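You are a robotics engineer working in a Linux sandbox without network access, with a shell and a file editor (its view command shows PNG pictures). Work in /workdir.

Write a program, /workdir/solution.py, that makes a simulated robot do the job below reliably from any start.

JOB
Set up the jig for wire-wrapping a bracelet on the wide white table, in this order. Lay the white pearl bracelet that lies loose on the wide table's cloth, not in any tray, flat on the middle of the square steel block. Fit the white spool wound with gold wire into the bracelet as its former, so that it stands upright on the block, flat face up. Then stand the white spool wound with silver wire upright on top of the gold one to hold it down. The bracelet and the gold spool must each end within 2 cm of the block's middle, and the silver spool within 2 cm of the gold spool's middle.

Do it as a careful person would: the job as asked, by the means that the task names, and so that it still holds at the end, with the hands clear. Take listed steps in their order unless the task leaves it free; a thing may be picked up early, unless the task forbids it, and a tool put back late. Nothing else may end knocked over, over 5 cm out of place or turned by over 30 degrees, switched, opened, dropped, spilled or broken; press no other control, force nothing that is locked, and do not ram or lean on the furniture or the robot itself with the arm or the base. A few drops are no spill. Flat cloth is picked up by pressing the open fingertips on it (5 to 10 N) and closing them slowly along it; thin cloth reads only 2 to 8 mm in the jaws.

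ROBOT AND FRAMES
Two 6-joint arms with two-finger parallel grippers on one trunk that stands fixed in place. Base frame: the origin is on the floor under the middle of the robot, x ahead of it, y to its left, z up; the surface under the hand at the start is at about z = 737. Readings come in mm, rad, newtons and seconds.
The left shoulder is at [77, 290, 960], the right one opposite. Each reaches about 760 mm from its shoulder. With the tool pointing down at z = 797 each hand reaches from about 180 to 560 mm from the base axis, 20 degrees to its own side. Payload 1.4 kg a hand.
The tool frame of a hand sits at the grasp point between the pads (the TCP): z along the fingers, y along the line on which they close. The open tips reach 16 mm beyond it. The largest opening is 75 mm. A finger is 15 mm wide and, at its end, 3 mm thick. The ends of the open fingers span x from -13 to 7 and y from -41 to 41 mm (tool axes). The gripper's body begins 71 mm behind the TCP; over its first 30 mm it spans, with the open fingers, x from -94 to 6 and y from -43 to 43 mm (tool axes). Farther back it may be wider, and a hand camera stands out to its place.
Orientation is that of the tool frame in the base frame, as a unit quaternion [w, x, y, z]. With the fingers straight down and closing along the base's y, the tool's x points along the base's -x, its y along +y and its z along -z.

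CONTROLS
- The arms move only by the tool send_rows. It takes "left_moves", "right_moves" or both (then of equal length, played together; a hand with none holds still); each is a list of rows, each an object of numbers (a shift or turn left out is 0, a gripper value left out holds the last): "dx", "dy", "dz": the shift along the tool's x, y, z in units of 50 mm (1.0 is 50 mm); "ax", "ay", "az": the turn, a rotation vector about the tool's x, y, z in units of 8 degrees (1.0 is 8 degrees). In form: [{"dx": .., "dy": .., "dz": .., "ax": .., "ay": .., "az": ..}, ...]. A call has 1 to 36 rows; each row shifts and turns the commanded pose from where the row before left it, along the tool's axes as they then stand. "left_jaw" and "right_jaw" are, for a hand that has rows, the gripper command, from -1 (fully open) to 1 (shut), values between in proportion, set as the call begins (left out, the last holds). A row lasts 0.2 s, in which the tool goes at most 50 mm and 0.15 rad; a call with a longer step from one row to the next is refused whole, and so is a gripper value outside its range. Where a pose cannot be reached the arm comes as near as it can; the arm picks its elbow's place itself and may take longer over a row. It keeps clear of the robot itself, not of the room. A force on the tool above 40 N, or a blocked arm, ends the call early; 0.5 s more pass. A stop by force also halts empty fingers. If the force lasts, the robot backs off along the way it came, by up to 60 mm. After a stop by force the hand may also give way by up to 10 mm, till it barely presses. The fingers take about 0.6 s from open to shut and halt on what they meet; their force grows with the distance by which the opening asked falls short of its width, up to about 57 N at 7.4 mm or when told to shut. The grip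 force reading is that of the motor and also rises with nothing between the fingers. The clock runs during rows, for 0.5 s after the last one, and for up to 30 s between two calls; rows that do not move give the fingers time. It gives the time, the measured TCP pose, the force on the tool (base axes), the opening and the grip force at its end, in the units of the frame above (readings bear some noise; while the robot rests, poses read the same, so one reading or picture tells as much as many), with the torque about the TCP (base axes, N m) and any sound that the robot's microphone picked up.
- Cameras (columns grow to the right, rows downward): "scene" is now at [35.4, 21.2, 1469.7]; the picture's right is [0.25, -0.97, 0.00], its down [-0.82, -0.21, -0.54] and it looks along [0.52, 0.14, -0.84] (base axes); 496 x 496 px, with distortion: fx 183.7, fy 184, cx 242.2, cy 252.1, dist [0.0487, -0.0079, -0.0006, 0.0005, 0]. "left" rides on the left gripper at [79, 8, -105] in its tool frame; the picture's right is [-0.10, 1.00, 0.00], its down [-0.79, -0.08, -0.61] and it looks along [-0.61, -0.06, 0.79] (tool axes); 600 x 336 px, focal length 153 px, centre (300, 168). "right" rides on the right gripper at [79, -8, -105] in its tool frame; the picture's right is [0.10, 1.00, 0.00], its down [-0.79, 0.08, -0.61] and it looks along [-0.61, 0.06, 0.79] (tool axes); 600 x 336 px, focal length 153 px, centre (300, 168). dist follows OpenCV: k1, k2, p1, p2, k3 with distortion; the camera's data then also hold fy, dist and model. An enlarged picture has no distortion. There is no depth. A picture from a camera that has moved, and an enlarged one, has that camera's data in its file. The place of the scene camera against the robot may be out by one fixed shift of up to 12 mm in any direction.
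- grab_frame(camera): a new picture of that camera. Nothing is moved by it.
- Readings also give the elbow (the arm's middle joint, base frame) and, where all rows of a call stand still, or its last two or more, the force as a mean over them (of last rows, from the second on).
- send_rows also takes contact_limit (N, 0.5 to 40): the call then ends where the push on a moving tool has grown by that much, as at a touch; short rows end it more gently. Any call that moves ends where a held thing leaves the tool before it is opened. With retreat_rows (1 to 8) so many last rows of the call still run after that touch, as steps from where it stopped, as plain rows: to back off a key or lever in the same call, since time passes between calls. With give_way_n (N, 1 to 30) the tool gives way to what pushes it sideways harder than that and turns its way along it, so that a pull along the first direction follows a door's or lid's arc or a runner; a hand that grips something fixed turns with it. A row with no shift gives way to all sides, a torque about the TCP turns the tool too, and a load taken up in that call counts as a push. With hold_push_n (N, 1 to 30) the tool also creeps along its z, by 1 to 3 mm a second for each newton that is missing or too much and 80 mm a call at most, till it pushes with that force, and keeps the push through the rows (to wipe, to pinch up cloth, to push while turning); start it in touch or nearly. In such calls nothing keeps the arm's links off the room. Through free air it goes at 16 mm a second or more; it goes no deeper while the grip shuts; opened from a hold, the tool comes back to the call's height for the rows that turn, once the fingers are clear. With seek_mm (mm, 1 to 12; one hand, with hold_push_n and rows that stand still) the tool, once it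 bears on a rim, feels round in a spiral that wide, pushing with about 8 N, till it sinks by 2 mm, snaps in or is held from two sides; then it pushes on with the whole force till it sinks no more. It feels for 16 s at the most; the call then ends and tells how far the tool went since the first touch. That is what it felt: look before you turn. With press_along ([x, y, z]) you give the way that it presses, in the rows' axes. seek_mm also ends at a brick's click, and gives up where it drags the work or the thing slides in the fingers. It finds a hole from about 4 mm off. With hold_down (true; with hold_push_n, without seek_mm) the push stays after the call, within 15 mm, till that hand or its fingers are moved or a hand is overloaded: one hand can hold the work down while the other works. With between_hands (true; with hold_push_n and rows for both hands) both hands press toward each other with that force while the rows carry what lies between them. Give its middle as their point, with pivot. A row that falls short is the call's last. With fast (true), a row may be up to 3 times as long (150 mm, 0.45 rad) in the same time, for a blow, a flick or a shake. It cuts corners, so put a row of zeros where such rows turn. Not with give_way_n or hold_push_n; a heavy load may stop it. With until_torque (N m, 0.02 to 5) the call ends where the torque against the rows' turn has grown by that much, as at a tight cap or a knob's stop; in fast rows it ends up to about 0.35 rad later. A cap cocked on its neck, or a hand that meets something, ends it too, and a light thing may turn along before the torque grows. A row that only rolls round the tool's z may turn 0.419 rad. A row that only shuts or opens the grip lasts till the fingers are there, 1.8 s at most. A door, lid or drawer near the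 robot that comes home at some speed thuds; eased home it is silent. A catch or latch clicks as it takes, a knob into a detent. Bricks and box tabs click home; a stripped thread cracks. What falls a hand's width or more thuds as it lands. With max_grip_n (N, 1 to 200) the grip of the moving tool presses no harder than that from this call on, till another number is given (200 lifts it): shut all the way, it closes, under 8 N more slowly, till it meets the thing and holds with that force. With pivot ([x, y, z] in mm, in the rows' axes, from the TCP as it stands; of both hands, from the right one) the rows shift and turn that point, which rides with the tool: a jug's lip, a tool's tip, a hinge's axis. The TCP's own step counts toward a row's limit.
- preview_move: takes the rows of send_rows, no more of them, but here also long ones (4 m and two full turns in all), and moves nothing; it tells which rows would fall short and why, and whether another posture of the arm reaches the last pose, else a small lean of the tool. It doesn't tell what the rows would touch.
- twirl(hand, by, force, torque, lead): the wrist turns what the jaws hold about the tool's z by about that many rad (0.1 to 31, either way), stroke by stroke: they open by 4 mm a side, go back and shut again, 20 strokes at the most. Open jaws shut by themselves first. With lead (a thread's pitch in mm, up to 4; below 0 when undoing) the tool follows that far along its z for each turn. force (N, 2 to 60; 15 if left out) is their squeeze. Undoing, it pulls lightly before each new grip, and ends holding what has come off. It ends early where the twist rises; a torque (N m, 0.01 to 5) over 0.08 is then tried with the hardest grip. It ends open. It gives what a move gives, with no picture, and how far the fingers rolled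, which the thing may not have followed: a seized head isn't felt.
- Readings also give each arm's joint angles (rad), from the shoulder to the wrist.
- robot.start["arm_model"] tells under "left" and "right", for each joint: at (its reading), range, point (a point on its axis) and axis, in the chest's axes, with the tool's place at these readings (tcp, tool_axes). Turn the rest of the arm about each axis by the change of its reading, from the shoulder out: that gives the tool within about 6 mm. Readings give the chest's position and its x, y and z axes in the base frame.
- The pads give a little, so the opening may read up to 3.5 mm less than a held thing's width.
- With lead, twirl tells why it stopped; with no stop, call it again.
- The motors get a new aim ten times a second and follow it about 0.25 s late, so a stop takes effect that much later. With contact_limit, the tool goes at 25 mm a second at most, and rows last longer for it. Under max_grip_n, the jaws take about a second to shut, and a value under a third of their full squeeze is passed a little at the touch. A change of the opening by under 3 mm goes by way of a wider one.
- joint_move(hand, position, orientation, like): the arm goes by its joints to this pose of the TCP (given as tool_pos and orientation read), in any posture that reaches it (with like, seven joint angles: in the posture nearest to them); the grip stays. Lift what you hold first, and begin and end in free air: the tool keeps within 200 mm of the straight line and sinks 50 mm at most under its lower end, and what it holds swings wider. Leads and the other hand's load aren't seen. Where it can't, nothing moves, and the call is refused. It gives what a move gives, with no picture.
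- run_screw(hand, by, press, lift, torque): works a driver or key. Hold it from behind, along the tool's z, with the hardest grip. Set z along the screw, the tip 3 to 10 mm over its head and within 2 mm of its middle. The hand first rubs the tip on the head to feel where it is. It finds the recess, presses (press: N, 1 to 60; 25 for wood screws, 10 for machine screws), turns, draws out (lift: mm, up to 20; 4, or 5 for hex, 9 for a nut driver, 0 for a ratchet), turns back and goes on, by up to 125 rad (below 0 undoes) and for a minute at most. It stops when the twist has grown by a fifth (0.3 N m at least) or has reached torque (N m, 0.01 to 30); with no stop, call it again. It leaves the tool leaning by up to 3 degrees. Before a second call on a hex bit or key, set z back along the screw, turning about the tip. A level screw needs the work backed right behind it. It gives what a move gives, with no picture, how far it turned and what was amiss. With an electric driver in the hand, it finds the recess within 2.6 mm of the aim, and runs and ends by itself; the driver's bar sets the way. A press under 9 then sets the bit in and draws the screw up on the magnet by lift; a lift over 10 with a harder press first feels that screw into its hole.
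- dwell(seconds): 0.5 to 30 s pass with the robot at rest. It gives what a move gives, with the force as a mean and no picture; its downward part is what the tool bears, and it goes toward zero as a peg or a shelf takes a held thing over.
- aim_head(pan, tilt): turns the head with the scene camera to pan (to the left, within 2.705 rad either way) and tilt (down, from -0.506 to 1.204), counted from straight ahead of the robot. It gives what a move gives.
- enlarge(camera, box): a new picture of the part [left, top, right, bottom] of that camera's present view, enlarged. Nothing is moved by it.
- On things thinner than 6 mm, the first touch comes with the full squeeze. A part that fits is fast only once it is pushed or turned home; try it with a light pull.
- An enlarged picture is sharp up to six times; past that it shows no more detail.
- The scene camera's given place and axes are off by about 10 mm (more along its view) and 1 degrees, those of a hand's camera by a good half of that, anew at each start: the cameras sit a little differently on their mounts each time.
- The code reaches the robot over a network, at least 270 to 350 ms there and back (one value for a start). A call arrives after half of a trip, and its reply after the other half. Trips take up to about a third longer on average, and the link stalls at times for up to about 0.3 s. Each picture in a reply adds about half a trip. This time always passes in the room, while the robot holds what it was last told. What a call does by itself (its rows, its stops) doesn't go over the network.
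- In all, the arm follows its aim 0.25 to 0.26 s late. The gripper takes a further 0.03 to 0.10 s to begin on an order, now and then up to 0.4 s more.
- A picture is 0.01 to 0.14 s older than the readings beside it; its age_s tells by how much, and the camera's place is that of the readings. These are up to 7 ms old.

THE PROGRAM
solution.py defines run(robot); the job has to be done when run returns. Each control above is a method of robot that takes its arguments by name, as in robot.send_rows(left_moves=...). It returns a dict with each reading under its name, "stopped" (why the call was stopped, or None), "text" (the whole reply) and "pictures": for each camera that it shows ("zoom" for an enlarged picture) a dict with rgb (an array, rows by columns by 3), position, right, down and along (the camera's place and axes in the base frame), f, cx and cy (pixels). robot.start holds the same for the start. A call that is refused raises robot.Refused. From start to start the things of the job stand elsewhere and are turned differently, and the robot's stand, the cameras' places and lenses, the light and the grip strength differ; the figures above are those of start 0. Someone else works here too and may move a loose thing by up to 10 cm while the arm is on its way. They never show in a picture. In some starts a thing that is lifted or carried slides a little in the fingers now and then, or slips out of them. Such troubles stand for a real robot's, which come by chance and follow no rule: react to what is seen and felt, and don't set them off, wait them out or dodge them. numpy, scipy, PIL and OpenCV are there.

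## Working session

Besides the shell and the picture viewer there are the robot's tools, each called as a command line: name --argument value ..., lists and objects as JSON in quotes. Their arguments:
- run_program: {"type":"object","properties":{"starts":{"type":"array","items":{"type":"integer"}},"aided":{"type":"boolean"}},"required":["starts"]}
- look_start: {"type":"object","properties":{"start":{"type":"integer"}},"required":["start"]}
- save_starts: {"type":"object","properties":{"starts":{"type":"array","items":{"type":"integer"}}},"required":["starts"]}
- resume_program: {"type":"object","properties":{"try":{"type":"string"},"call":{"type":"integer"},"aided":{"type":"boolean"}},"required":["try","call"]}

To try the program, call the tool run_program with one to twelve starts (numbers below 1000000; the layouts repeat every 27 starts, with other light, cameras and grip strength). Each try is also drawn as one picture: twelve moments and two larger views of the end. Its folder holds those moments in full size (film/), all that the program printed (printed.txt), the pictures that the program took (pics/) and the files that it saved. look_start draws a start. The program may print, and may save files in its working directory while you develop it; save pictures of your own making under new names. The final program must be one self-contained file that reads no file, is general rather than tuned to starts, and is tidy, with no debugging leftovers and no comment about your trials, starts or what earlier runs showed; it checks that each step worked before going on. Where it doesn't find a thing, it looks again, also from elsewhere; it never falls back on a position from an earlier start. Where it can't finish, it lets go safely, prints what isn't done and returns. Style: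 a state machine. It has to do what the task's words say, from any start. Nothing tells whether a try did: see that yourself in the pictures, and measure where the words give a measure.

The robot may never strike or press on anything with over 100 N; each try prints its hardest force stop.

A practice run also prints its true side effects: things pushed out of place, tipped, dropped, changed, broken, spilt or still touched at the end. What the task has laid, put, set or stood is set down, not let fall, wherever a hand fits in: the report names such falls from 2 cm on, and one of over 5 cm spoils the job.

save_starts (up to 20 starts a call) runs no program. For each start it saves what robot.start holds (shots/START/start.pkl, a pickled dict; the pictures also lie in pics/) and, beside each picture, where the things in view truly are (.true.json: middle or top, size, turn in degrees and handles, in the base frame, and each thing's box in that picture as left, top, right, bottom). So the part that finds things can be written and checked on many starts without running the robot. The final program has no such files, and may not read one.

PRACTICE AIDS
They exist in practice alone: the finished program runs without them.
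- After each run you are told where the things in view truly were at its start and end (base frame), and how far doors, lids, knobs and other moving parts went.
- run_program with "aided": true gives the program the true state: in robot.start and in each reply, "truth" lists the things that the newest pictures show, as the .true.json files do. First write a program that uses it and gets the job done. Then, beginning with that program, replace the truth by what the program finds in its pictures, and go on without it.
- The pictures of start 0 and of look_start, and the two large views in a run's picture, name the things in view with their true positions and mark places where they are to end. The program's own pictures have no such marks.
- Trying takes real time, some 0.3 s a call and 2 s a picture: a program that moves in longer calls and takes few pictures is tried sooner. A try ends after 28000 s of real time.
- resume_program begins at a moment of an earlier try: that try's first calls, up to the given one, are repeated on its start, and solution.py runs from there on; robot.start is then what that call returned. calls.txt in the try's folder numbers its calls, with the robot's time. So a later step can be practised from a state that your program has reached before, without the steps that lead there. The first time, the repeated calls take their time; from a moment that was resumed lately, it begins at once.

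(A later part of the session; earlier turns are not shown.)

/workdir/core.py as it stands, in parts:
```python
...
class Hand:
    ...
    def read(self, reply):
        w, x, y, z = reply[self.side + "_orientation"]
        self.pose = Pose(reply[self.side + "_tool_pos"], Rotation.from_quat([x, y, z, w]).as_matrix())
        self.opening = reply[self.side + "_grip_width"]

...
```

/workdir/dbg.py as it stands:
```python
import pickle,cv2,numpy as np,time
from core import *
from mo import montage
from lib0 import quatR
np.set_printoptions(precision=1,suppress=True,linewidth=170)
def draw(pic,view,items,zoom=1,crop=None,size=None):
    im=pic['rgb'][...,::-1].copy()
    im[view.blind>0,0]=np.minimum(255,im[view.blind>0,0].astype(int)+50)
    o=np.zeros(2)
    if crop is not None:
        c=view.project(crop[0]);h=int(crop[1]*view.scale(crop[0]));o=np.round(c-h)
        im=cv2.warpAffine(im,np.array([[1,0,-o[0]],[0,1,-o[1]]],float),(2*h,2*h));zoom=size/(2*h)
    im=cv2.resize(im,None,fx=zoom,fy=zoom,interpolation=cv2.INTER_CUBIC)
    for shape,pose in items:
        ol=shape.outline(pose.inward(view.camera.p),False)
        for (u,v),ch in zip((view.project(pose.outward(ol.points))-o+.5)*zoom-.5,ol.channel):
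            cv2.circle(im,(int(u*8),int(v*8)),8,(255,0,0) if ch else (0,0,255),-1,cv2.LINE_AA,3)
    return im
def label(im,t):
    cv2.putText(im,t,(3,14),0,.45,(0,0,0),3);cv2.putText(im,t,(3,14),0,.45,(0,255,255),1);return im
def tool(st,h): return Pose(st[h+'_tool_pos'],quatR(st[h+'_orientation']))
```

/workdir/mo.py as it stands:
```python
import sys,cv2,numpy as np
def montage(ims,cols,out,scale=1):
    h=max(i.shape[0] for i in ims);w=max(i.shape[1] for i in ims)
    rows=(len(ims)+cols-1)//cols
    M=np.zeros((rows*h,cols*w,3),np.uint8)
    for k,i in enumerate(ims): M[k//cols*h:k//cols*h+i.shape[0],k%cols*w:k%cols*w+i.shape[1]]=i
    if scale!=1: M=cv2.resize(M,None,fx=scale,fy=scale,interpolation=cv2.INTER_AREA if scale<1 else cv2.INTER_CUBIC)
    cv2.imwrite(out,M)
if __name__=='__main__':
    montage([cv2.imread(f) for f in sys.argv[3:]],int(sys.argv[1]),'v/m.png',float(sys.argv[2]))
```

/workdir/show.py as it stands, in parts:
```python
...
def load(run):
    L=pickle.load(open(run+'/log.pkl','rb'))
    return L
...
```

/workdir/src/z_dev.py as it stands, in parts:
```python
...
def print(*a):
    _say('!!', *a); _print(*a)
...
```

```bash
cd /workdir; cat src/f_job.py src/z_dev.py; cat tr.py show.py
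```

```text
# ---------------------------------------------------------------- the job

HAND_DEPTHS = (0.88, 0.94, 1.0, 1.06, 1.12)   # a thing's possible distance, as a share of the guess
CARRY_CLEARANCE = 14.0
MOST_SETBACKS = 14


class Job:
    """The state machine. Each state is a method that returns the next state."""

    def __init__(self, robot):
        self.robot = robot
        self.hands = [Hand(robot, "left"), Hand(robot, "right")]
        self.layout = Layout()
        self.setbacks = 0
        self.thing = None        # the thing being moved
        self.stance = None       # how it is taken
        self.spot = None         # a free place on the table, if it goes there instead of its seat
        self.target = None       # pose of what the hand is steering to, in its readings' frame
        self.in_hand = None      # pose of the held thing in the tool frame

    def run(self):
        state = self.survey
        while state:
            try:
                state = state()
            except (Setback, self.robot.Refused) as setback:
                print(f"{state.__name__}: {setback}")
                self.setbacks += 1
                state = self.recover if self.setbacks < MOST_SETBACKS else None

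    @property
    def hand(self):
        return self.stance.hand

    # ---- finding things with the scene camera

    def scene_view(self, point, radius):
        box = box_round(self.scene_picture, camera_pose(self.scene_picture), point, radius)
        return View(self.robot.enlarge(camera="scene", box=box)["pictures"]["zoom"])

    def scene_find(self, view, thing, around, extent, axes):
        return find(view, thing.shape, flat(around) + UP * TABLE_Z, extent, axes,
                    spread=(15, 15, 1), lean=0.01 if len(axes) == 1 else 0.2, count=6)

    def survey(self):
        layout = self.layout
        for hand in self.hands:
            hand.go_home()
        stack = layout.stack()
        missing = [thing for thing in layout.things if thing not in stack or len(stack) == 1]
        if missing:
            self.robot.aim_head(pan=0.0, tilt=1.0)
            self.scene_picture = self.robot.grab_frame(camera="scene")["pictures"]["scene"]
            view = self.scene_view(WORK_MIDDLE, 330.0)
        for thing in missing:
            found = None
            if thing.disturbed:
                found = self.scene_find(self.scene_view(thing.seen.p, 130.0), thing, thing.seen.p, 100.0,
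                                        [UP] + leaning(0.42, 8))
            found = found or self.scene_find(view, thing, WORK_MIDDLE, WORK_EXTENT, [UP])
            if not found:
                raise Setback(f"the {thing.name} is not in sight")
            thing.seen, thing.level = found.pose, 0.0
        return self.choose

    # ---- choosing what to move, where to and how

    def goal(self):
        if self.spot is not None:
            return Pose(self.spot)
        return Pose(flat(self.layout.pose(self.thing.seat).p) + UP * (TABLE_Z + self.thing.seat_level))

    def dip(self):
        return self.thing.dip if self.spot is None else 0.0

    def easiest(self, hands, source, goal, dip):
        planner = Planner(self.layout, self.thing)
        return min((planner.best(hand, source, goal, dip) for hand in hands), key=lambda way: way[0])

    def choose(self):
        self.thing = next((step for step in self.layout.steps if not step.placed), None)
        if self.thing is None:
            return None
        self.spot = None
        source = self.layout.pose(self.thing)
        cost, self.stance = self.easiest(self.hands, source, self.goal(), self.dip())
        if cost > 0.5:
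            spot = Pose(self.layout.free_spots(self.thing)[0])
            first, stance = self.easiest(self.hands, source, spot, 0.0)
            if max(first, self.easiest(self.hands, spot, self.goal(), self.dip())[0]) < cost - 0.1:
                self.spot, self.stance = spot.p, stance
        return self.approach

    # ---- finding things with a hand's camera

    def search(self, thing):
        """Finds a thing from where the hand is, and takes note of it."""
        hand = self.hand
        place = hand.from_true(self.layout.pose(thing))
        for extent in (45.0, 140.0):
            view = hand.look(place.p + UP * thing.shape.face / 2, extent + thing.shape.radius / 2)
            if self.in_hand:
                view.blank_thing(self.thing.shape, self.held())
            axes = [hand.up] + ([place.axis] + leaning(0.42, 8) if thing.disturbed else [])
            found = find(view, thing.shape, place.p, extent, axes, HAND_DEPTHS,
                         lean=0.2 if thing.disturbed else 0.05)
            if found:
                self.learn_from(thing, found.pose)
                self.layout.note_first_sight(thing, hand.to_true(found.pose))
                return found.pose
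        raise Setback(f"the {hand.side} hand does not see the {thing.name}")

    def learn_from(self, thing, pose):
        """A thing that lies as it should tells the table's height and the upright."""
        hand = self.hand
        if thing.disturbed:
            thing.level = max(0.0, pose.p[2] - hand.table)
        else:
            hand.table, hand.up = pose.p[2] - thing.level, unit(hand.up + 2 * pose.axis)

    def track(self, view, thing, pose, covers=()):
        """The pose of a thing that should be about where it was."""
        found = fit(view, thing.shape, pose, 6.0, 0.03, covers)
        if not is_clear(view, thing.shape, found):
            found = find(view, thing.shape, pose.p, 25.0, [pose.axis], (0.95, 1.0, 1.05))
        if not found:
            raise Setback(f"the {thing.name} is no longer where it was seen")
        self.learn_from(thing, found.pose)
        return found.pose

    def held(self):
        return self.hand.pose @ self.in_hand

    def see_held(self, view=None, covers=()):
        shape, pose = self.thing.shape, self.held()
        view = view or self.hand.look(pose.p + pose.axis * shape.height / 2, 50.0)
        found = fit(view, shape, pose, 4.0, 0.08, covers)
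        if not is_clear(view, shape, found):
            found = find(view, shape, pose.p, 20.0, [pose.axis] + leaning(0.35, 6), (0.94, 1.0, 1.06), lean=0.2)
        if not found:
            raise Setback(f"the {self.thing.name} is not seen in the hand")
        self.in_hand = self.hand.pose.inverse() @ found.pose

    # ---- taking a thing

    def approach(self):
        hand, thing = self.hand, self.thing
        over = self.stance.pose(hand.from_true(self.layout.pose(thing))).shifted(UP * 90)
        hand.move(hand.drawn_in(over), step=40.0, **{hand.side + "_jaw": -1.0})
        if not hand.calibrated:
            hand.calibrate()
        self.target = self.search(thing)
        self.stance = self.easiest([hand], self.layout.pose(thing), self.goal(), self.dip())[1]
        return self.descend

    def see_target(self):
        view = self.hand.look(self.target.p + self.target.axis * self.thing.shape.height / 2, 48.0)
        self.target = self.track(view, self.thing, self.target)

    def descend(self):
        hand, thing, stance = self.hand, self.thing, self.stance
        pose = stance.pose(self.target)
        hold = pose.outward(stance.pad)
        hand.move(hand.drawn_in(pose.shifted(UP * 80)), hand.drawn_in(pose.shifted(UP * 35), FULL_SPAN - 5),
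                  **{hand.side + "_jaw": 1 - 2 * thing.grip.opening / FULL_OPENING})
        for height in (18.0, 8.0, 0.0):
            self.see_target()
            if height > 10:
                pose = stance.pose(self.target)
                hold = pose.outward(stance.pad)
                hand.move(hand.command.turned(turn_vector(pose.R @ hand.pose.R.T), hand.pose.p))
            hold = self.target.outward(thing.shape.hold_near(self.target.inward(hold)))
            hand.steer(stance.pad, hold + height * hand.up, 1.5, tries=4 if height else 2)
        return self.grasp

    def grasp(self):
        hand, thing, grip = self.hand, self.thing, self.thing.grip
        if thing is self.layout.bracelet:
            hand.move(hand.command.shifted(-3 * UP))
        self.see_target()
        self.in_hand = hand.pose.inverse() @ self.target
        hand.set_opening(0.0, grip.force)
        if not grip.held[0] < hand.opening < grip.held[1]:
            raise Setback(f"the fingers missed the {thing.name}")
        self.in_hand = hand.pose.inverse() @ self.target
        self.see_held()
        return self.carry

    # ---- carrying it

    def holding_pose(self, place):
        """The tool's pose that holds the thing ready to go down, its underside centred on a place."""
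        hand, held = self.hand, self.held()
        pose = hand.pose.turned(tipping(held.axis, hand.up), held.p)
        facing = np.arctan2(-pose.R[0, 1], pose.R[1, 1])
        pose = pose.turned(hand.up * (hand.heading(place) + self.stance.swing - facing), held.p)
        return pose.turned(tipping(hand.up, hand.dipped(place, self.dip())), held.p).shifted(place - held.p)

    def ferry(self, goal):
        """Takes the held thing to over a place, no higher than what it has to pass."""
        hand, shape = self.hand, self.thing.shape
        start = self.held().p
        path = start + np.linspace(0, 1, 30)[:, None] * flat(goal - start)
        relief = self.layout.relief(self.thing, shape.radius + 25)(path)
        heights = hand.table + CARRY_CLEARANCE + np.maximum.accumulate(np.maximum(relief, Spool.height))
        for height in np.unique(heights):
            for _ in range(3):
                held = self.held()
                lacking = height - held.p[2] + shape.radius * length(flat(held.axis))
                if lacking > 4:
                    hand.move(hand.drawn_in(hand.command.shifted(UP * lacking), FULL_SPAN - 3), step=10.0)
            self.see_held()
            end = flat(path[heights == height][-1]) + UP * (height + 4)
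            hand.move(hand.drawn_in(self.holding_pose(end), FULL_SPAN - 5), step=20.0)
        self.see_held()

    def carry(self):
        self.ferry(self.goal().p)
        if self.spot is not None:
            return self.set_down
        self.target = self.search(self.thing.seat)
        if length(flat(self.target.p - self.held().p)) > 25:
            self.ferry(self.target.p)
            self.target = self.search(self.thing.seat)
        return self.align

    # ---- putting it down

    def seat_point(self):
        return self.target.p + self.target.axis * (self.thing.seat_level - self.thing.seat.level)

    def see_both(self):
        """Renews the poses of the held thing and its seat from one picture."""
        thing, seat = self.thing, self.thing.seat
        middle = (self.held().p + self.target.p) / 2 + UP * thing.shape.height / 3
        view = self.hand.look(middle, seat.shape.radius + length(self.held().p - self.target.p) / 2 + 3)
        self.see_held(view, [(seat.shape, self.target)] if seat is self.layout.bracelet else [])
        self.target = self.track(view, seat, self.target, [(thing.shape, self.held())])

    def offset(self):
        """From the seat to the held thing's underside: sideways as a vector, and the height."""
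        offset = self.held().p - self.seat_point()
        height = offset @ self.target.axis
        return offset - height * self.target.axis, height

    def align(self):
        hand, thing = self.hand, self.thing
        self.see_both()
        beyond = -(4.0 if thing.dip else 0.0) * hand.inward(self.target.p)
        lean = tipping(self.held().axis, hand.dipped(self.target.p, thing.dip))
        hand.move(hand.command.turned(lean, self.held().p).shifted(beyond - self.offset()[0]), step=10.0)
        for height in (19.0, 13.0, 7.0):
            self.see_both()
            hand.steer(self.in_hand.p, self.seat_point() + beyond + height * hand.up,
                       0.8 if thing.dip else 2.0, tries=2 if height < 10 else 4)
        return self.insert if thing.dip else self.lower

    def insert(self):
        """The spool's low edge is in the bracelet; drawing it back centres the two and lets it sink."""
        hand = self.hand
        inward = hand.inward(self.target.p)
        start = self.target.p
        for _ in range(6):
            self.see_both()
            aside, above = self.offset()
            edge = above - self.thing.shape.radius * angle(self.held().axis, self.target.axis)
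            _say('  INS', np.array([-aside @ inward, aside @ np.cross(UP, inward), above, edge, np.degrees(angle(self.held().axis, self.target.axis)), (self.target.p - start) @ inward]))
            if edge < 1.5 and (self.target.p - start) @ inward > 1.0:
                break
            hand.nudge(self.held().p, 2.5 * inward - aside - np.clip(edge, 0, 3) * UP)
        return self.release

    def sink(self, by):
        """Lowers the command; tells whether the hand followed."""
        before = self.hand.pose.p[2]
        self.hand.move(self.hand.command.shifted(-by * self.hand.up), step=3.0)
        return before - self.hand.pose.p[2] > 0.35 * by

    def lower(self):
        self.see_both()
        stalls = 0
        for _ in range(8):
            stalls += not self.sink(max(3.0, self.offset()[1] - 1))
            self.see_both()
            if stalls > 1 or (stalls and self.offset()[1] < 2):
                break
        return self.release

    def set_down(self):
        hand = self.hand
        hand.steer(self.in_hand.p, flat(self.spot) + UP * (hand.table + 14), 3.0, tries=2)
        stalls = 0
        for _ in range(14):
            stalls = 0 if self.sink(3.0) else stalls + 1
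            if stalls > 1:
                break
        return self.release

    def release(self):
        hand, thing = self.hand, self.thing
        pose = self.held()
        hand.set_opening(thing.grip.opening)
        self.in_hand = None
        hand.rise(hand.pose.p[2] + 50)
        self.layout.note(thing, hand.to_true(pose))
        thing.disturbed = False
        if self.spot is not None:
            return self.survey
        self.layout.note(thing.seat, hand.to_true(self.target))
        thing.placed, thing.level = True, thing.seat_level
        return self.inspect

    def inspect(self):
        hand, layout = self.hand, self.layout
        stack = layout.stack()
        poses = {thing: hand.from_true(layout.pose(thing)) for thing in stack}
        view = hand.look(poses[self.thing].p, 72.0)
        for thing in reversed(stack):
            covers = [(other.shape, poses[other]) for other in stack[1:] if other is not thing]
            found = fit(view, thing.shape, poses[thing], 6.0, 0.05, covers)
            poses[thing] = found.pose
            _say('  insp', thing.name, found.pose.p, f'{found.quality:.2f}/{found.seen:.2f}')
        for thing in stack[1:]:
            _say('  REL', thing.name, poses[thing.seat].inward(poses[thing].p), poses[layout.block].inward(poses[thing].p), np.degrees(angle(poses[thing].axis, poses[layout.block].axis)))
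        return self.survey

    def recover(self):
        hand, thing = self.hand, self.thing
        if self.in_hand:
            self.layout.note(thing, hand.to_true(self.held()))
            if hand.opening > thing.grip.held[0]:
                return None
            self.in_hand, thing.disturbed = None, True
        return self.survey


def run(robot):
    Job(robot).run()


# ================= development recorder
import pickle as _pickle, traceback as _tb
np.set_printoptions(precision=1, suppress=True, linewidth=200)
_LOG, _TXT = [], []
def _say(*a): _TXT.append(' '.join(str(x) for x in a))
class _Rec:
    def __init__(s, r): s._r = r; s.start = r.start; s.Refused = r.Refused; s.n = 0
    def __getattr__(s, name):
        f = getattr(s._r, name)
        def call(**k):
            r = f(**k); s.n += 1; _LOG.append(dict(n=s.n, call=name, args=k, r=r, fits=[]))
            return r
        return call
_move = Hand.move
def _m(self, *p, **k):
    b = self.pose.p
    try: _move(self, *p, **k)
    finally:
        r = _LOG[-1]['r']
        _say(f"   {_LOG[-1]['n']} mv {self.side[0]} t{r['t']} p", self.pose.p, 'd', self.pose.p - b, 'lag', self.pose.p - self.command.p, 'F', r[self.side + '_force'], 'w', self.opening, r[self.side + '_gripper_force'], f'span {self.span(self.command):.0f}', r['stopped'] or '', [l for l in r['text'].split('\n') if 'sound' in l or 'hear' in l] or '')
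Hand.move = _m
_fit = fit
def fit(view, shape, guess, *a, **k):
    f = _fit(view, shape, guess, *a, **k)
    e = [e for e in _LOG if e['call'] == 'enlarge'][-1]
    e['cam'] = (view.camera.p, view.camera.R)
    e['fits'].append((type(shape).__name__, getattr(shape, 'golden', None) is True, f.pose.p, f.pose.R, f.quality, f.seen, guess.p, guess.R))
    return f
def _wrap(name, after=None):
    g = getattr(Job, name)
    def w(self, *a, **k):
        if not after: _say('==', name, self.thing.name if self.thing else '')
        r = g(self, *a, **k)
        if after: after(self, r, *a)
        return r
    w.__name__ = name; setattr(Job, name, w)
def _lean(a, b): return np.degrees(tipping(a, b))[:2]
def _q():
    e = [e for e in _LOG if e['call'] == 'enlarge'][-1]
    return f"{e['n']} " + ' '.join(f'{f[0][:2]}{f[4]:.2f}/{f[5]:.1f}' for f in e['fits'][-5:])
for _n in 'survey approach descend grasp carry align insert lower set_down release recover check inspect finish give_up'.split():
    if hasattr(Job, _n): _wrap(_n)
_wrap('choose', lambda s, r: s.thing and _say('choose', s.thing.name, s.hand.side, 'tilt', round(np.degrees(s.stance.tilt)), 'swing', round(np.degrees(s.stance.swing)), s.stance.side, 'spot', s.spot, [s.layout.pose(t).p[:2] for t in s.layout.things], s.layout.scene_error()))
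_wrap('search', lambda s, r, t, *a: _say('  search', t.name, r.p, 'lean', _lean(UP, r.axis), _q(), 'mount', s.hand.mount.p - s.hand.told_mount.p))
_wrap('track', lambda s, r, v, t, p, *a: _say('  track', t.name, r.p, 'd', r.p - p.p, 'lean', _lean(UP, r.axis), _q()))
def _beads(s):
    if s.thing.name != 'bracelet': return ''
    b = s.in_hand.outward(Bracelet.beads); b = b[np.argsort(np.linalg.norm(b - [1.5, 0, 12.6], axis=1))[:2]]
    return f'beads {b[0]} {b[1]}'
_wrap('see_held', lambda s, r, *a: _say('  held', s.in_hand.p, 'lean', _lean(s.hand.up, s.held().axis), _q(), _beads(s)))
_wrap('see_both', lambda s, r, *a: _say('  OFFSET', s.offset()[0][:2], round(s.offset()[1], 1)))
_print = print
def print(*a):
    _say('!!', *a); _print(*a)
def run(robot):
    try: Job(_Rec(robot)).run()
    except Exception: print(_tb.format_exc())
    open('trace.txt', 'w').write('\n'.join(_TXT) + '\n')
    for e in _LOG:
        for p in e['r'].get('pictures', {}).values(): p['rgb'] = cv2.imencode('.png', p['rgb'])[1]
    _pickle.dump(_LOG, open('log.pkl', 'wb'))
# usage: tr.py RUN from to [regex]   lines by call number
import sys,glob,re
run=glob.glob('runs/'+sys.argv[1])[0]; a,b=int(sys.argv[2]),int(sys.argv[3]); pat=sys.argv[4] if len(sys.argv)>4 else '.'
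n=0
for l in open(run+'/trace.txt'):
    m=re.match(r'\s+(\d+) mv',l) or re.search(r'\] (\d+) [A-Z]',l)
    if m: n=int(m.group(1))
    if a<=n<=b and re.search(pat,l):
        l=re.sub(r'\s+',' ',l).replace('[ ','[').replace(' ]',']').replace('array','').strip()
        l=re.sub(r' t[\d.]+ ',' ',l); l=re.sub(r' span \d+','',l) if not re.search(r'span 5[01]',l) else l
        l=l.replace('bracelet','ring').replace(' spool','').replace('steel ','')
        print(l[:200])
# usage: show.py RUN cols scale n1 n2 ...   (call numbers of enlarge; 'all' for all)
import sys
from dbg import *
def load(run):
    L=pickle.load(open(run+'/log.pkl','rb'))
    return L
def pic_of(e):
    p=dict(list(e['r']['pictures'].values())[0]); p['rgb']=cv2.imdecode(p['rgb'],1); return p
SH=dict(Bracelet=lambda g:Bracelet(),Spool=lambda g:Spool(g),Block=lambda g:Block())
def image(e,overlay=True,last=2):
    p=pic_of(e)
    if e['call']!='enlarge': return label(p['rgb'][...,::-1].copy(),str(e['n']))
    v=View(p)
    if 'cam' in e: v.camera=Pose(*e['cam'])
    best={}
    for f in e['fits']:
        if f[0] in SH and ((f[0],f[1]) not in best or f[4]>=best[f[0],f[1]][4]): best[f[0],f[1]]=f
    items=[(SH[f[0]](f[1]),Pose(f[2],f[3])) for f in best.values()] if overlay else []
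    return label(draw(p,v,items),f"{e['n']} "+' '.join(f'{f[0][:2]}{f[4]:.2f}' for f in best.values()))
if __name__=='__main__':
    import glob
    run=glob.glob('runs/'+sys.argv[1])[0]; L=load(run)
    ov=True; a=sys.argv[4:]
    if a[0]=='raw': ov=False;a=a[1:]
    ns=[e['n'] for e in L if e['call']=='enlarge'] if a[0]=='all' else [int(x) for x in a]
    montage([image(e,ov) for e in L if e['n'] in ns],int(sys.argv[2]),'v/m.png',float(sys.argv[3]))
```

```bash
cd /workdir; python3 tr.py '012_start3' 0 999 'INS|REL|!!|=='; echo; python3 tr.py '012_start0' 0 999 'INS|REL|!!|=='
```

```text
== survey
== approach ring
== descend ring
== grasp ring
== carry ring
== align ring
== lower ring
== release ring
== inspect ring
REL ring [-0.7 -2.5 21.8] [-0.7 -2.5 21.8] 0.3384822238217313
== survey ring
== approach gold
== descend gold
== grasp gold
== carry gold
== align gold
== insert gold
INS [3.9 -0.5 8.8 6.8 4.2 0.3]
INS [1.2 -0.8 9. 7.3 3.4 0.4]
INS [0.7 -0.4 7.4 5.6 3.8 2.6]
INS [0.6 -0.4 7.3 5.8 3.1 4.5]
INS [0.4 -0.3 7.3 5.9 2.9 4.9]
INS [0.2 -0.3 7.4 6. 2.8 5.9]
== release gold
== inspect gold
REL ring [3.3 4.4 22.1] [3.3 4.4 22.1] 0.5286993604038982
REL gold [-0.1 3. 4.2] [2. 1.7 26.2] 11.471546714695839
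== descend gold
== grasp gold
== carry gold
== align gold
== insert gold
INS [9.7 1.9 10.5 3.6 14.1 2.9]
INS [8.8 -0.3 9.5 2.1 15. 2.5]
INS [3.1 -1.5 5.7 -0.3 12.2 6.7]
== release gold
== inspect gold
REL ring [8.7 12. 21.1] [8.7 12. 21.1] 0.9407738635243428
REL gold [-1.6 4.8 4.5] [7.8 7. 25.5] 11.61422045029557
== descend gold
== grasp gold
== carry gold
== align gold
== insert gold
INS [5.7 -0.5 7.6 3.6 8.2 -0.4]
INS [-0.3 1.1 5.1 1.4 7.5 -1.3]
INS [-0.2 1.1 5. 1.2 7.8 -1.5]
INS [-0.1 1.1 5. 1.1 8. -0.8]
INS [-0.2 1. 5.1 1.3 7.6 -0.4]
INS [0.2 0.8 5.1 0.9 8.5 0.9]
== release gold
== inspect gold
REL ring [16.2 9.2 20.9] [16.2 9.2 20.9] 4.488659569565055
REL gold [-0.1 3. 4.4] [14.7 6.2 25.] 6.607726391132417
== descend gold
== grasp gold
== carry gold
== align gold
== insert gold
INS [4.5 -0.3 6.5 3.1 7.1 -0.4]
INS [3.2 0.7 5.8 2.3 7.2 -0.2]
INS [0.1 1.4 4.9 1.2 7.6 -0.1]
INS [1.3 0.8 5.4 0.6 9.8 1.5]
== release gold
== inspect gold
REL ring [13.7 8.2 17.4] [13.7 8.2 17.4] 1.648768979007904
REL gold [-0.4 0.8 -0.6] [13.6 7.3 16.8] 2.2387094043206384
== descend gold
== grasp gold
== carry gold
== align gold
== insert gold
INS [5.5 -2.6 11.1 8.2 6. 0.8]
INS [1.9 -2. 7.8 7.2 1.3 1.6]
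INS [0.9 -1.5 7.4 5.3 4.4 1.8]
INS [0.5 -1.3 7.3 5.1 4.4 2.3]
INS [0.5 -1. 7. 5. 4.2 2.5]
INS [-7.5 -0.5 2. 0.9 2.4 5.2]
== release gold
== inspect gold
REL ring [13.6 14.4 14.9] [13.6 14.4 14.9] 5.568161722776333
REL gold [-1.3 -11.4 3.5] [20.1 23.7 18.8] 6.7119888128828995

== survey
== approach ring
== descend ring
== grasp ring
== carry ring
== align ring
== lower ring
== release ring
== inspect ring
REL ring [1.2 -0.4 21.9] [1.2 -0.4 21.9] 1.0693087219229556
== survey ring
== approach gold
== descend gold
== grasp gold
== carry gold
!! carry: the left arm stopped: stopped in row 4 (left hand): the held thing left the tool; the commanded pose is now the measured one
== recover gold
== survey gold
== approach gold
== descend gold
== grasp gold
== carry gold
!! carry: the left arm stopped: stopped in row 6 (left hand): the held thing left the tool; the commanded pose is now the measured one
== recover gold
== survey gold
== approach gold
== descend gold
== grasp gold
== carry gold
== align gold
== insert gold
INS [6.8 -0.2 13.2 10.1 6.3 0.3]
INS [0.4 -0. 3.6 1.6 4.3 5.5]
INS [0.3 -0. 3.3 1.2 4.4 5.9]
== release gold
== inspect gold
REL ring [8.3 2.1 20.6] [8.3 2.1 20.6] 0.5281211536903232
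REL gold [0.7 -1.5 -1.5] [7.1 0.9 19.1] 0.528123507661922
== descend gold
== grasp gold
== carry gold
== align gold
== insert gold
INS [5.3 0.4 6.9 3.9 6.2 -0.2]
INS [4. 0.5 5. 1.7 6.7 -0.]
INS [3.6 0.4 5. 1.8 6.7 0.]
INS [2.5 0.1 5. 1.8 6.5 0.4]
INS [1.1 0.4 1.1 -0.6 3.6 9.9]
== release gold
== inspect gold
REL ring [12.9 8.8 12.9] [12.9 8.8 12.9] 1.4398680565960937
REL gold [0.3 0.5 -1.2] [12.4 8.5 11.6] 1.4811045186714322
== descend gold
== grasp gold
== carry gold
== align gold
== insert gold
INS [5.1 0.7 8.1 5. 6.5 -0.]
INS [1.1 0.5 4.9 2.2 5.7 -0.1]
INS [1.2 0.6 4.9 2.1 5.7 -0.]
INS [-0.5 -0.1 2.6 0.4 4.4 5.1]
== release gold
== inspect gold
REL ring [15.1 18.4 22.7] [15.1 18.4 22.7] 2.1402831662388055
REL gold [0. 1.5 -1.5] [14.4 17.1 21.3] 2.3694842562450527
== descend gold
== grasp gold
== carry gold
== align gold
== insert gold
INS [5.3 1.1 7.7 7.5 0.5 -0.1]
INS [4.7 0.5 7.7 7.6 0.3 -0.1]
INS [4.5 0.1 7.3 6.6 1.3 0.1]
INS [3.4 -0.4 7.2 6.8 0.8 0.8]
!! insert: the ring is no longer where it was seen
== recover gold
```

```bash
cd /workdir; grep -n "==" runs/012_start3/trace.txt | head -60; python3 - <<'E'
import re
L=open('runs/012_start3/trace.txt').read().split('\n')
i=[k for k,l in enumerate(L) if '== align gold' in l][0]
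j=[k for k,l in enumerate(L) if '== inspect gold' in l][0]
for l in L[i:j+8]:
    l=re.sub(r'\s+',' ',l).replace('[ ','[').replace(' ]',']').replace('array','').strip()
    print(l[:170])
E
```

```text
1:== survey 
5:== approach bracelet
8:== descend bracelet
19:== grasp bracelet
24:== carry bracelet
31:== align bracelet
48:== lower bracelet
68:== release bracelet
71:== inspect bracelet
75:== survey bracelet
79:== approach gold spool
82:== descend gold spool
93:== grasp gold spool
97:== carry gold spool
106:== align gold spool
127:== insert gold spool
158:== release gold spool
161:== inspect gold spool
168:== descend gold spool
180:== grasp gold spool
184:== carry gold spool
191:== align gold spool
212:== insert gold spool
227:== release gold spool
230:== inspect gold spool
237:== descend gold spool
249:== grasp gold spool
253:== carry gold spool
260:== align gold spool
280:== insert gold spool
311:== release gold spool
314:== inspect gold spool
321:== descend gold spool
334:== grasp gold spool
338:== carry gold spool
345:== align gold spool
365:== insert gold spool
385:== release gold spool
388:== inspect gold spool
395:== descend gold spool
407:== grasp gold spool
411:== carry gold spool
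418:== align gold spool
438:== insert gold spool
468:== release gold spool
471:== inspect gold spool
== align gold spool
held [15.1 0.1 25.1] lean [-1.7 -3.] 77 Sp0.65/0.8
track bracelet [593.7 -1.1 767.3] d [0.1 0.1 0.] lean [1.6 -2.] 77 Sp0.65/0.8 Br0.60/0.6
OFFSET [4.6 3.3] 21.2
78 mv l t103.2 p [590.8 -2.6 808.9] d [-5.4 -3.9 -9.1] lag [-1.9 3.9 -9.7] F [-9.5, 5.9, -0.5] w 54.9 16.7 span 497
held [15.5 0. 24.8] lean [-1.5 -2.5] 79 Sp0.66/0.9
track bracelet [593.8 -1.1 767.9] d [0.2 0. 0.6] lean [1.4 -2.] 79 Sp0.66/0.9 Br0.57/0.6
OFFSET [-0.6 -1.8] 13.1
80 mv l t106.0 p [595.9 -4.4 815.] d [4.5 -0.9 4.7] lag [-0.3 2.3 -5.1] F [2.1, -2.3, -0.9] w 54.9 16.6 span 497
81 mv l t107.2 p [595.4 -4.6 814.8] d [-0.5 -0.2 -0.2] lag [0.3 1.3 -4.7] F [0.6, -0.4, -0.5] w 54.9 16.2 span 497
82 mv l t109.0 p [593.2 -4.4 813.7] d [-2.2 0.2 -1.1] lag [-1.3 0.5 -5.3] F [-3.6, 3.1, -0.5] w 54.9 16.2 span 497
83 mv l t110.3 p [593.4 -2.9 810.8] d [0.2 1.5 -2.9] lag [-2.7 1.3 -8.7] F [-7.3, 2.4, -1.2] w 54.9 16.9 span 497
held [15.6 0.1 24.7] lean [-1.8 -2.9] 84 Sp0.66/0.9
track bracelet [595.4 0.3 768.3] d [1.6 1.4 0.3] lean [1.4 -2.] 84 Sp0.66/0.9 Br0.57/0.6
OFFSET [1. -2.8] 14.6
85 mv l t112.2 p [595.9 -2.1 808.7] d [1.6 0.8 -3.3] lag [-2.5 1.1 -9.2] F [-0.8, 0.2, -0.8] w 54.9 16.2 span 496
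held [15.6 0.1 24.8] lean [-1.9 -3.3] 86 Sp0.65/0.9
track bracelet [595.1 1.1 768.] d [-0.3 0.7 -0.3] lean [1.5 -2.] 86 Sp0.65/0.9 Br0.58/0.6
OFFSET [3.4 -3.2] 12.4
87 mv l t114.5 p [595.8 -0.3 805.5] d [-0.4 2.1 -4.1] lag [-2.9 1.6 -7.] F [4.5, -3.4, -0.4] w 54.9 16.1 span 496
88 mv l t115.8 p [595.5 -1.2 805.5] d [-0.3 -0.9 0.] lag [-3.8 1.4 -5.7] F [7.6, -2.6, -1.0] w 54.9 16.1 span 495
== insert gold spool
held [15.5 -0. 24.8] lean [-2.1 -3.3] 89 Sp0.63/0.9
track bracelet [594.6 0.7 768.] d [-0.5 -0.4 0.] lean [1.7 -1.8] 89 Sp0.63/0.9 Br0.58/0.6
OFFSET [3.7 -1.4] 8.8
INS [3.9 -0.5 8.8 6.8 4.2 0.3]
90 mv l t117.8 p [593.3 0.5 805.1] d [-2.8 1.4 -1.] lag [-0.8 0.8 -3.1] F [-5.7, 3.1, -0.5] w 54.9 16.2 span 495
held [15.5 0.1 24.9] lean [-1.7 -2.9] 91 Sp0.66/0.9
track bracelet [594.4 0.7 767.6] d [-0.2 0. -0.4] lean [1.7 -1.9] 91 Sp0.66/0.9 Br0.61/0.6
OFFSET [1.4 0.1] 9.0
INS [1.2 -0.8 9. 7.3 3.4 0.4]
92 mv l t120.3 p [591.4 -0.1 804.3] d [-2.4 -0.5 -1.6] lag [0.5 -0.6 -0.8] F [10.7, -5.5, 0.5] w 54.9 16.0 span 495
held [15.4 0.1 24.8] lean [-1.8 -2.9] 93 Sp0.65/0.8
track bracelet [592.1 1. 767.1] d [-2.3 0.3 -0.5] lean [1.8 -1.5] 93 Sp0.65/0.8 Br0.60/0.6
OFFSET [0.7 -0.] 7.4
INS [0.7 -0.4 7.4 5.6 3.8 2.6]
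94 mv l t122.1 p [589.6 2.1 803.6] d [-1.5 1.5 -0.1] lag [1.3 0.5 1.5] F [3.2, -2.6, 0.8] w 54.9 16.2 span 494
held [15.4 0.2 24.9] lean [-1.4 -2.9] 95 Sp0.66/0.8
track bracelet [590.8 2.5 767.6] d [-1.3 1.5 0.5] lean [1.6 -1.8] 95 Sp0.66/0.8 Br0.61/0.6
OFFSET [0.7 0.] 7.3
INS [0.6 -0.4 7.3 5.8 3.1 4.5]
96 mv l t123.9 p [588.3 1.9 803.4] d [-1.5 -0.1 -0.7] lag [2.7 -0.7 4.3] F [0.9, 0.2, 0.5] w 54.9 16.4 span 494
held [15.4 0.3 24.8] lean [-1.1 -2.8] 97 Sp0.66/0.9
track bracelet [590.1 2.1 767.4] d [-0.8 -0.4 -0.3] lean [1.6 -1.8] 97 Sp0.66/0.9 Br0.61/0.6
OFFSET [0.5 0.1] 7.3
INS [0.4 -0.3 7.3 5.9 2.9 4.9]
98 mv l t126.4 p [588.2 3.7 803.3] d [-0.6 2.3 -0.6] lag [5. 0.1 7.1] F [1.4, -0.8, 1.0] w 54.9 16.2 span 494
held [15.4 0.2 24.9] lean [-1.2 -2.7] 99 Sp0.65/0.8
track bracelet [589. 2.3 767.2] d [-1. 0.2 -0.1] lean [1.6 -1.9] 99 Sp0.65/0.8 Br0.62/0.6
OFFSET [0.3 0.1] 7.4
INS [0.2 -0.3 7.4 6. 2.8 5.9]
100 mv l t128.2 p [585.9 3.5 803.2] d [-1.7 1.7 -0.6] lag [4.9 -1. 9.9] F [-6.0, 3.4, 0.8] w 54.9 16.3 span 494
== release gold spool
101 mv l t130.5 p [585.9 3.6 802.1] d [0. 0.1 -1.1] lag [4.9 -0.9 8.8] F [2.5, -2.0, -0.1] w 74.9 0.0 span 494
102 mv l t132.4 p [579.1 7.9 838.6] d [-6.8 4.3 36.5] lag [-1.9 3.4 -13.5] F [-0.3, 0.5, -2.6] w 74.9 0.1 span 504
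== inspect gold spool
insp gold spool [590.7 2.8 772.4] 0.50/0.87
insp bracelet [588.3 4.4 768.1] 0.56/0.59
insp steel block [593.2 1.4 746.2] 0.60/0.76
REL bracelet [3.3 4.4 22.1] [3.3 4.4 22.1] 0.5286993604038982
REL gold spool [-0.1 3. 4.2] [2. 1.7 26.2] 11.471546714695839
search gold spool [590.5 3.7 772.5] lean [-2.8 -11.9] 104 Sp0.50/1.0 Sp0.50/1.0 Sp0.50/1.0 Sp0.50/1.0 mount [0.1 2.8 10.1]
== descend gold spool
```

```bash
cd /workdir; ls shots/3 shots/3/pics; python3 -c "
import json,glob
for f in sorted(glob.glob('shots/3/pics/*.true.json'))[:1]:
    d=json.load(open(f)); print(json.dumps(d)[:2500])
"; cat dbg.py; ls runs/012_start3; cat runs/012_start3/calls.txt | sed -n '95,104p' | cut -c1-250
```

```text
shots/3:
pics
start.pkl

shots/3/pics:
000_left.json
000_left.png
000_left.true.json
000_right.json
000_right.png
000_right.true.json
000_scene.json
000_scene.png
000_scene.true.json
{"time_s": 0.0, "things": [{"name": "pearl bracelet", "centre": [452.0, -118.0, 749.0], "size": [74.0, 74.0, 8.0], "yaw": -126.0, "tilt": 0, "foot_top_z": [745.0, 753.0], "box": [196, 154, 224, 177]}, {"name": "steel bench block", "centre": [586.0, 6.0, 755.0], "size": [100.0, 100.0, 20.0], "yaw": 176.0, "tilt": 0, "foot_top_z": [745.0, 765.0], "box": [257, 186, 281, 212]}, {"name": "wire spool", "centre": [461.0, 125.0, 758.0], "size": [56.0, 56.0, 26.0], "yaw": 70.0, "tilt": 0, "foot_top_z": [745.0, 771.0], "box": [287, 156, 309, 179]}, {"name": "wire spool", "centre": [411.0, 6.0, 758.0], "size": [56.0, 56.0, 26.0], "yaw": -142.0, "tilt": 0, "foot_top_z": [745.0, 771.0], "box": [236, 141, 262, 165]}, {"name": "silicone mat", "centre": [450.0, -360.0, 746.0], "size": [150.0, 190.0, 2.0], "yaw": -1.0, "tilt": 0, "foot_top_z": [745.0, 747.0], "box": [76, 143, 174, 187]}, {"name":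 "gingham napkin", "centre": [450.0, -360.0, 745.0], "corners": [[576.0, -213.0, 745.0], [331.0, -207.0, 745.0], [324.0, -507.0, 745.0], [569.0, -513.0, 745.0]], "top_z": 745.0, "own_corners": [[324.0, -507.0, 745.0], [569.0, -513.0, 745.0], [576.0, -213.0, 745.0], [331.0, -207.0, 745.0]], "lies_open": 1.0, "box": [38, 125, 199, 197]}, {"name": "silicone mat", "centre": [460.0, 361.0, 746.0], "size": [150.0, 190.0, 2.0], "yaw": 7.0, "tilt": 0, "foot_top_z": [745.0, 747.0], "box": [351, 129, 438, 184]}, {"name": "lemon napkin", "centre": [460.0, 361.0, 745.0], "corners": [[586.0, 508.0, 745.0], [341.0, 514.0, 745.0], [334.0, 214.0, 745.0], [579.0, 208.0, 745.0]], "top_z": 745.0, "own_corners": [[334.0, 214.0, 745.0], [579.0, 208.0, 745.0], [586.0, 508.0, 745.0], [341.0, 514.0, 745.0]], "lies_open": 1.0, "box": [327, 112, 479, 194]}, {"name": "stirring stick", "centre": [647.0, 163.0, 746.0], "size": [10.0, 110.0, 2.0], "yaw": 25.0, "tilt": 0, "foot_top_z": [745.0, 747.0], "box": [299, 203, 328, 214]}, {"name": "stirring stick", "centre": [662.0, 170.0, 746.0], "size": [10.0, 110.0, 2.0], "yaw": 25.0, "tilt": 0, "foot_top_z": [745.0, 747.0], "box": [301, 206, 330, 217]}]}
import pickle,cv2,numpy as np,time
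from core import *
from mo import montage
from lib0 import quatR
np.set_printoptions(precision=1,suppress=True,linewidth=170)
def draw(pic,view,items,zoom=1,crop=None,size=None):
    im=pic['rgb'][...,::-1].copy()
    im[view.blind>0,0]=np.minimum(255,im[view.blind>0,0].astype(int)+50)
    o=np.zeros(2)
    if crop is not None:
        c=view.project(crop[0]);h=int(crop[1]*view.scale(crop[0]));o=np.round(c-h)
        im=cv2.warpAffine(im,np.array([[1,0,-o[0]],[0,1,-o[1]]],float),(2*h,2*h));zoom=size/(2*h)
    im=cv2.resize(im,None,fx=zoom,fy=zoom,interpolation=cv2.INTER_CUBIC)
    for shape,pose in items:
        ol=shape.outline(pose.inward(view.camera.p),False)
        for (u,v),ch in zip((view.project(pose.outward(ol.points))-o+.5)*zoom-.5,ol.channel):
            cv2.circle(im,(int(u*8),int(v*8)),8,(255,0,0) if ch else (0,0,255),-1,cv2.LINE_AA,3)
    return im
def label(im,t):
    cv2.putText(im,t,(3,14),0,.45,(0,0,0),3);cv2.putText(im,t,(3,14),0,.45,(0,255,255),1);return im
def tool(st,h): return Pose(st[h+'_tool_pos'],quatR(st[h+'_orientation']))
calls.txt
film
film.png
log.pkl
pics
printed.txt
solution.py
trace.txt
95 122.4 s enlarge
96 123.9 s send_rows
97 124.3 s enlarge
98 126.4 s send_rows
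99 126.7 s enlarge
100 128.2 s send_rows
101 130.5 s send_rows
102 132.4 s send_rows
103 132.7 s enlarge
104 133.3 s enlarge
```

```bash
cd /workdir; python3 show.py '012_start3' 2 1.0 89 95 99 103; python3 -c "
from PIL import Image; print(Image.open('v/m.png').size)"
```

```text
(1200, 672)
```

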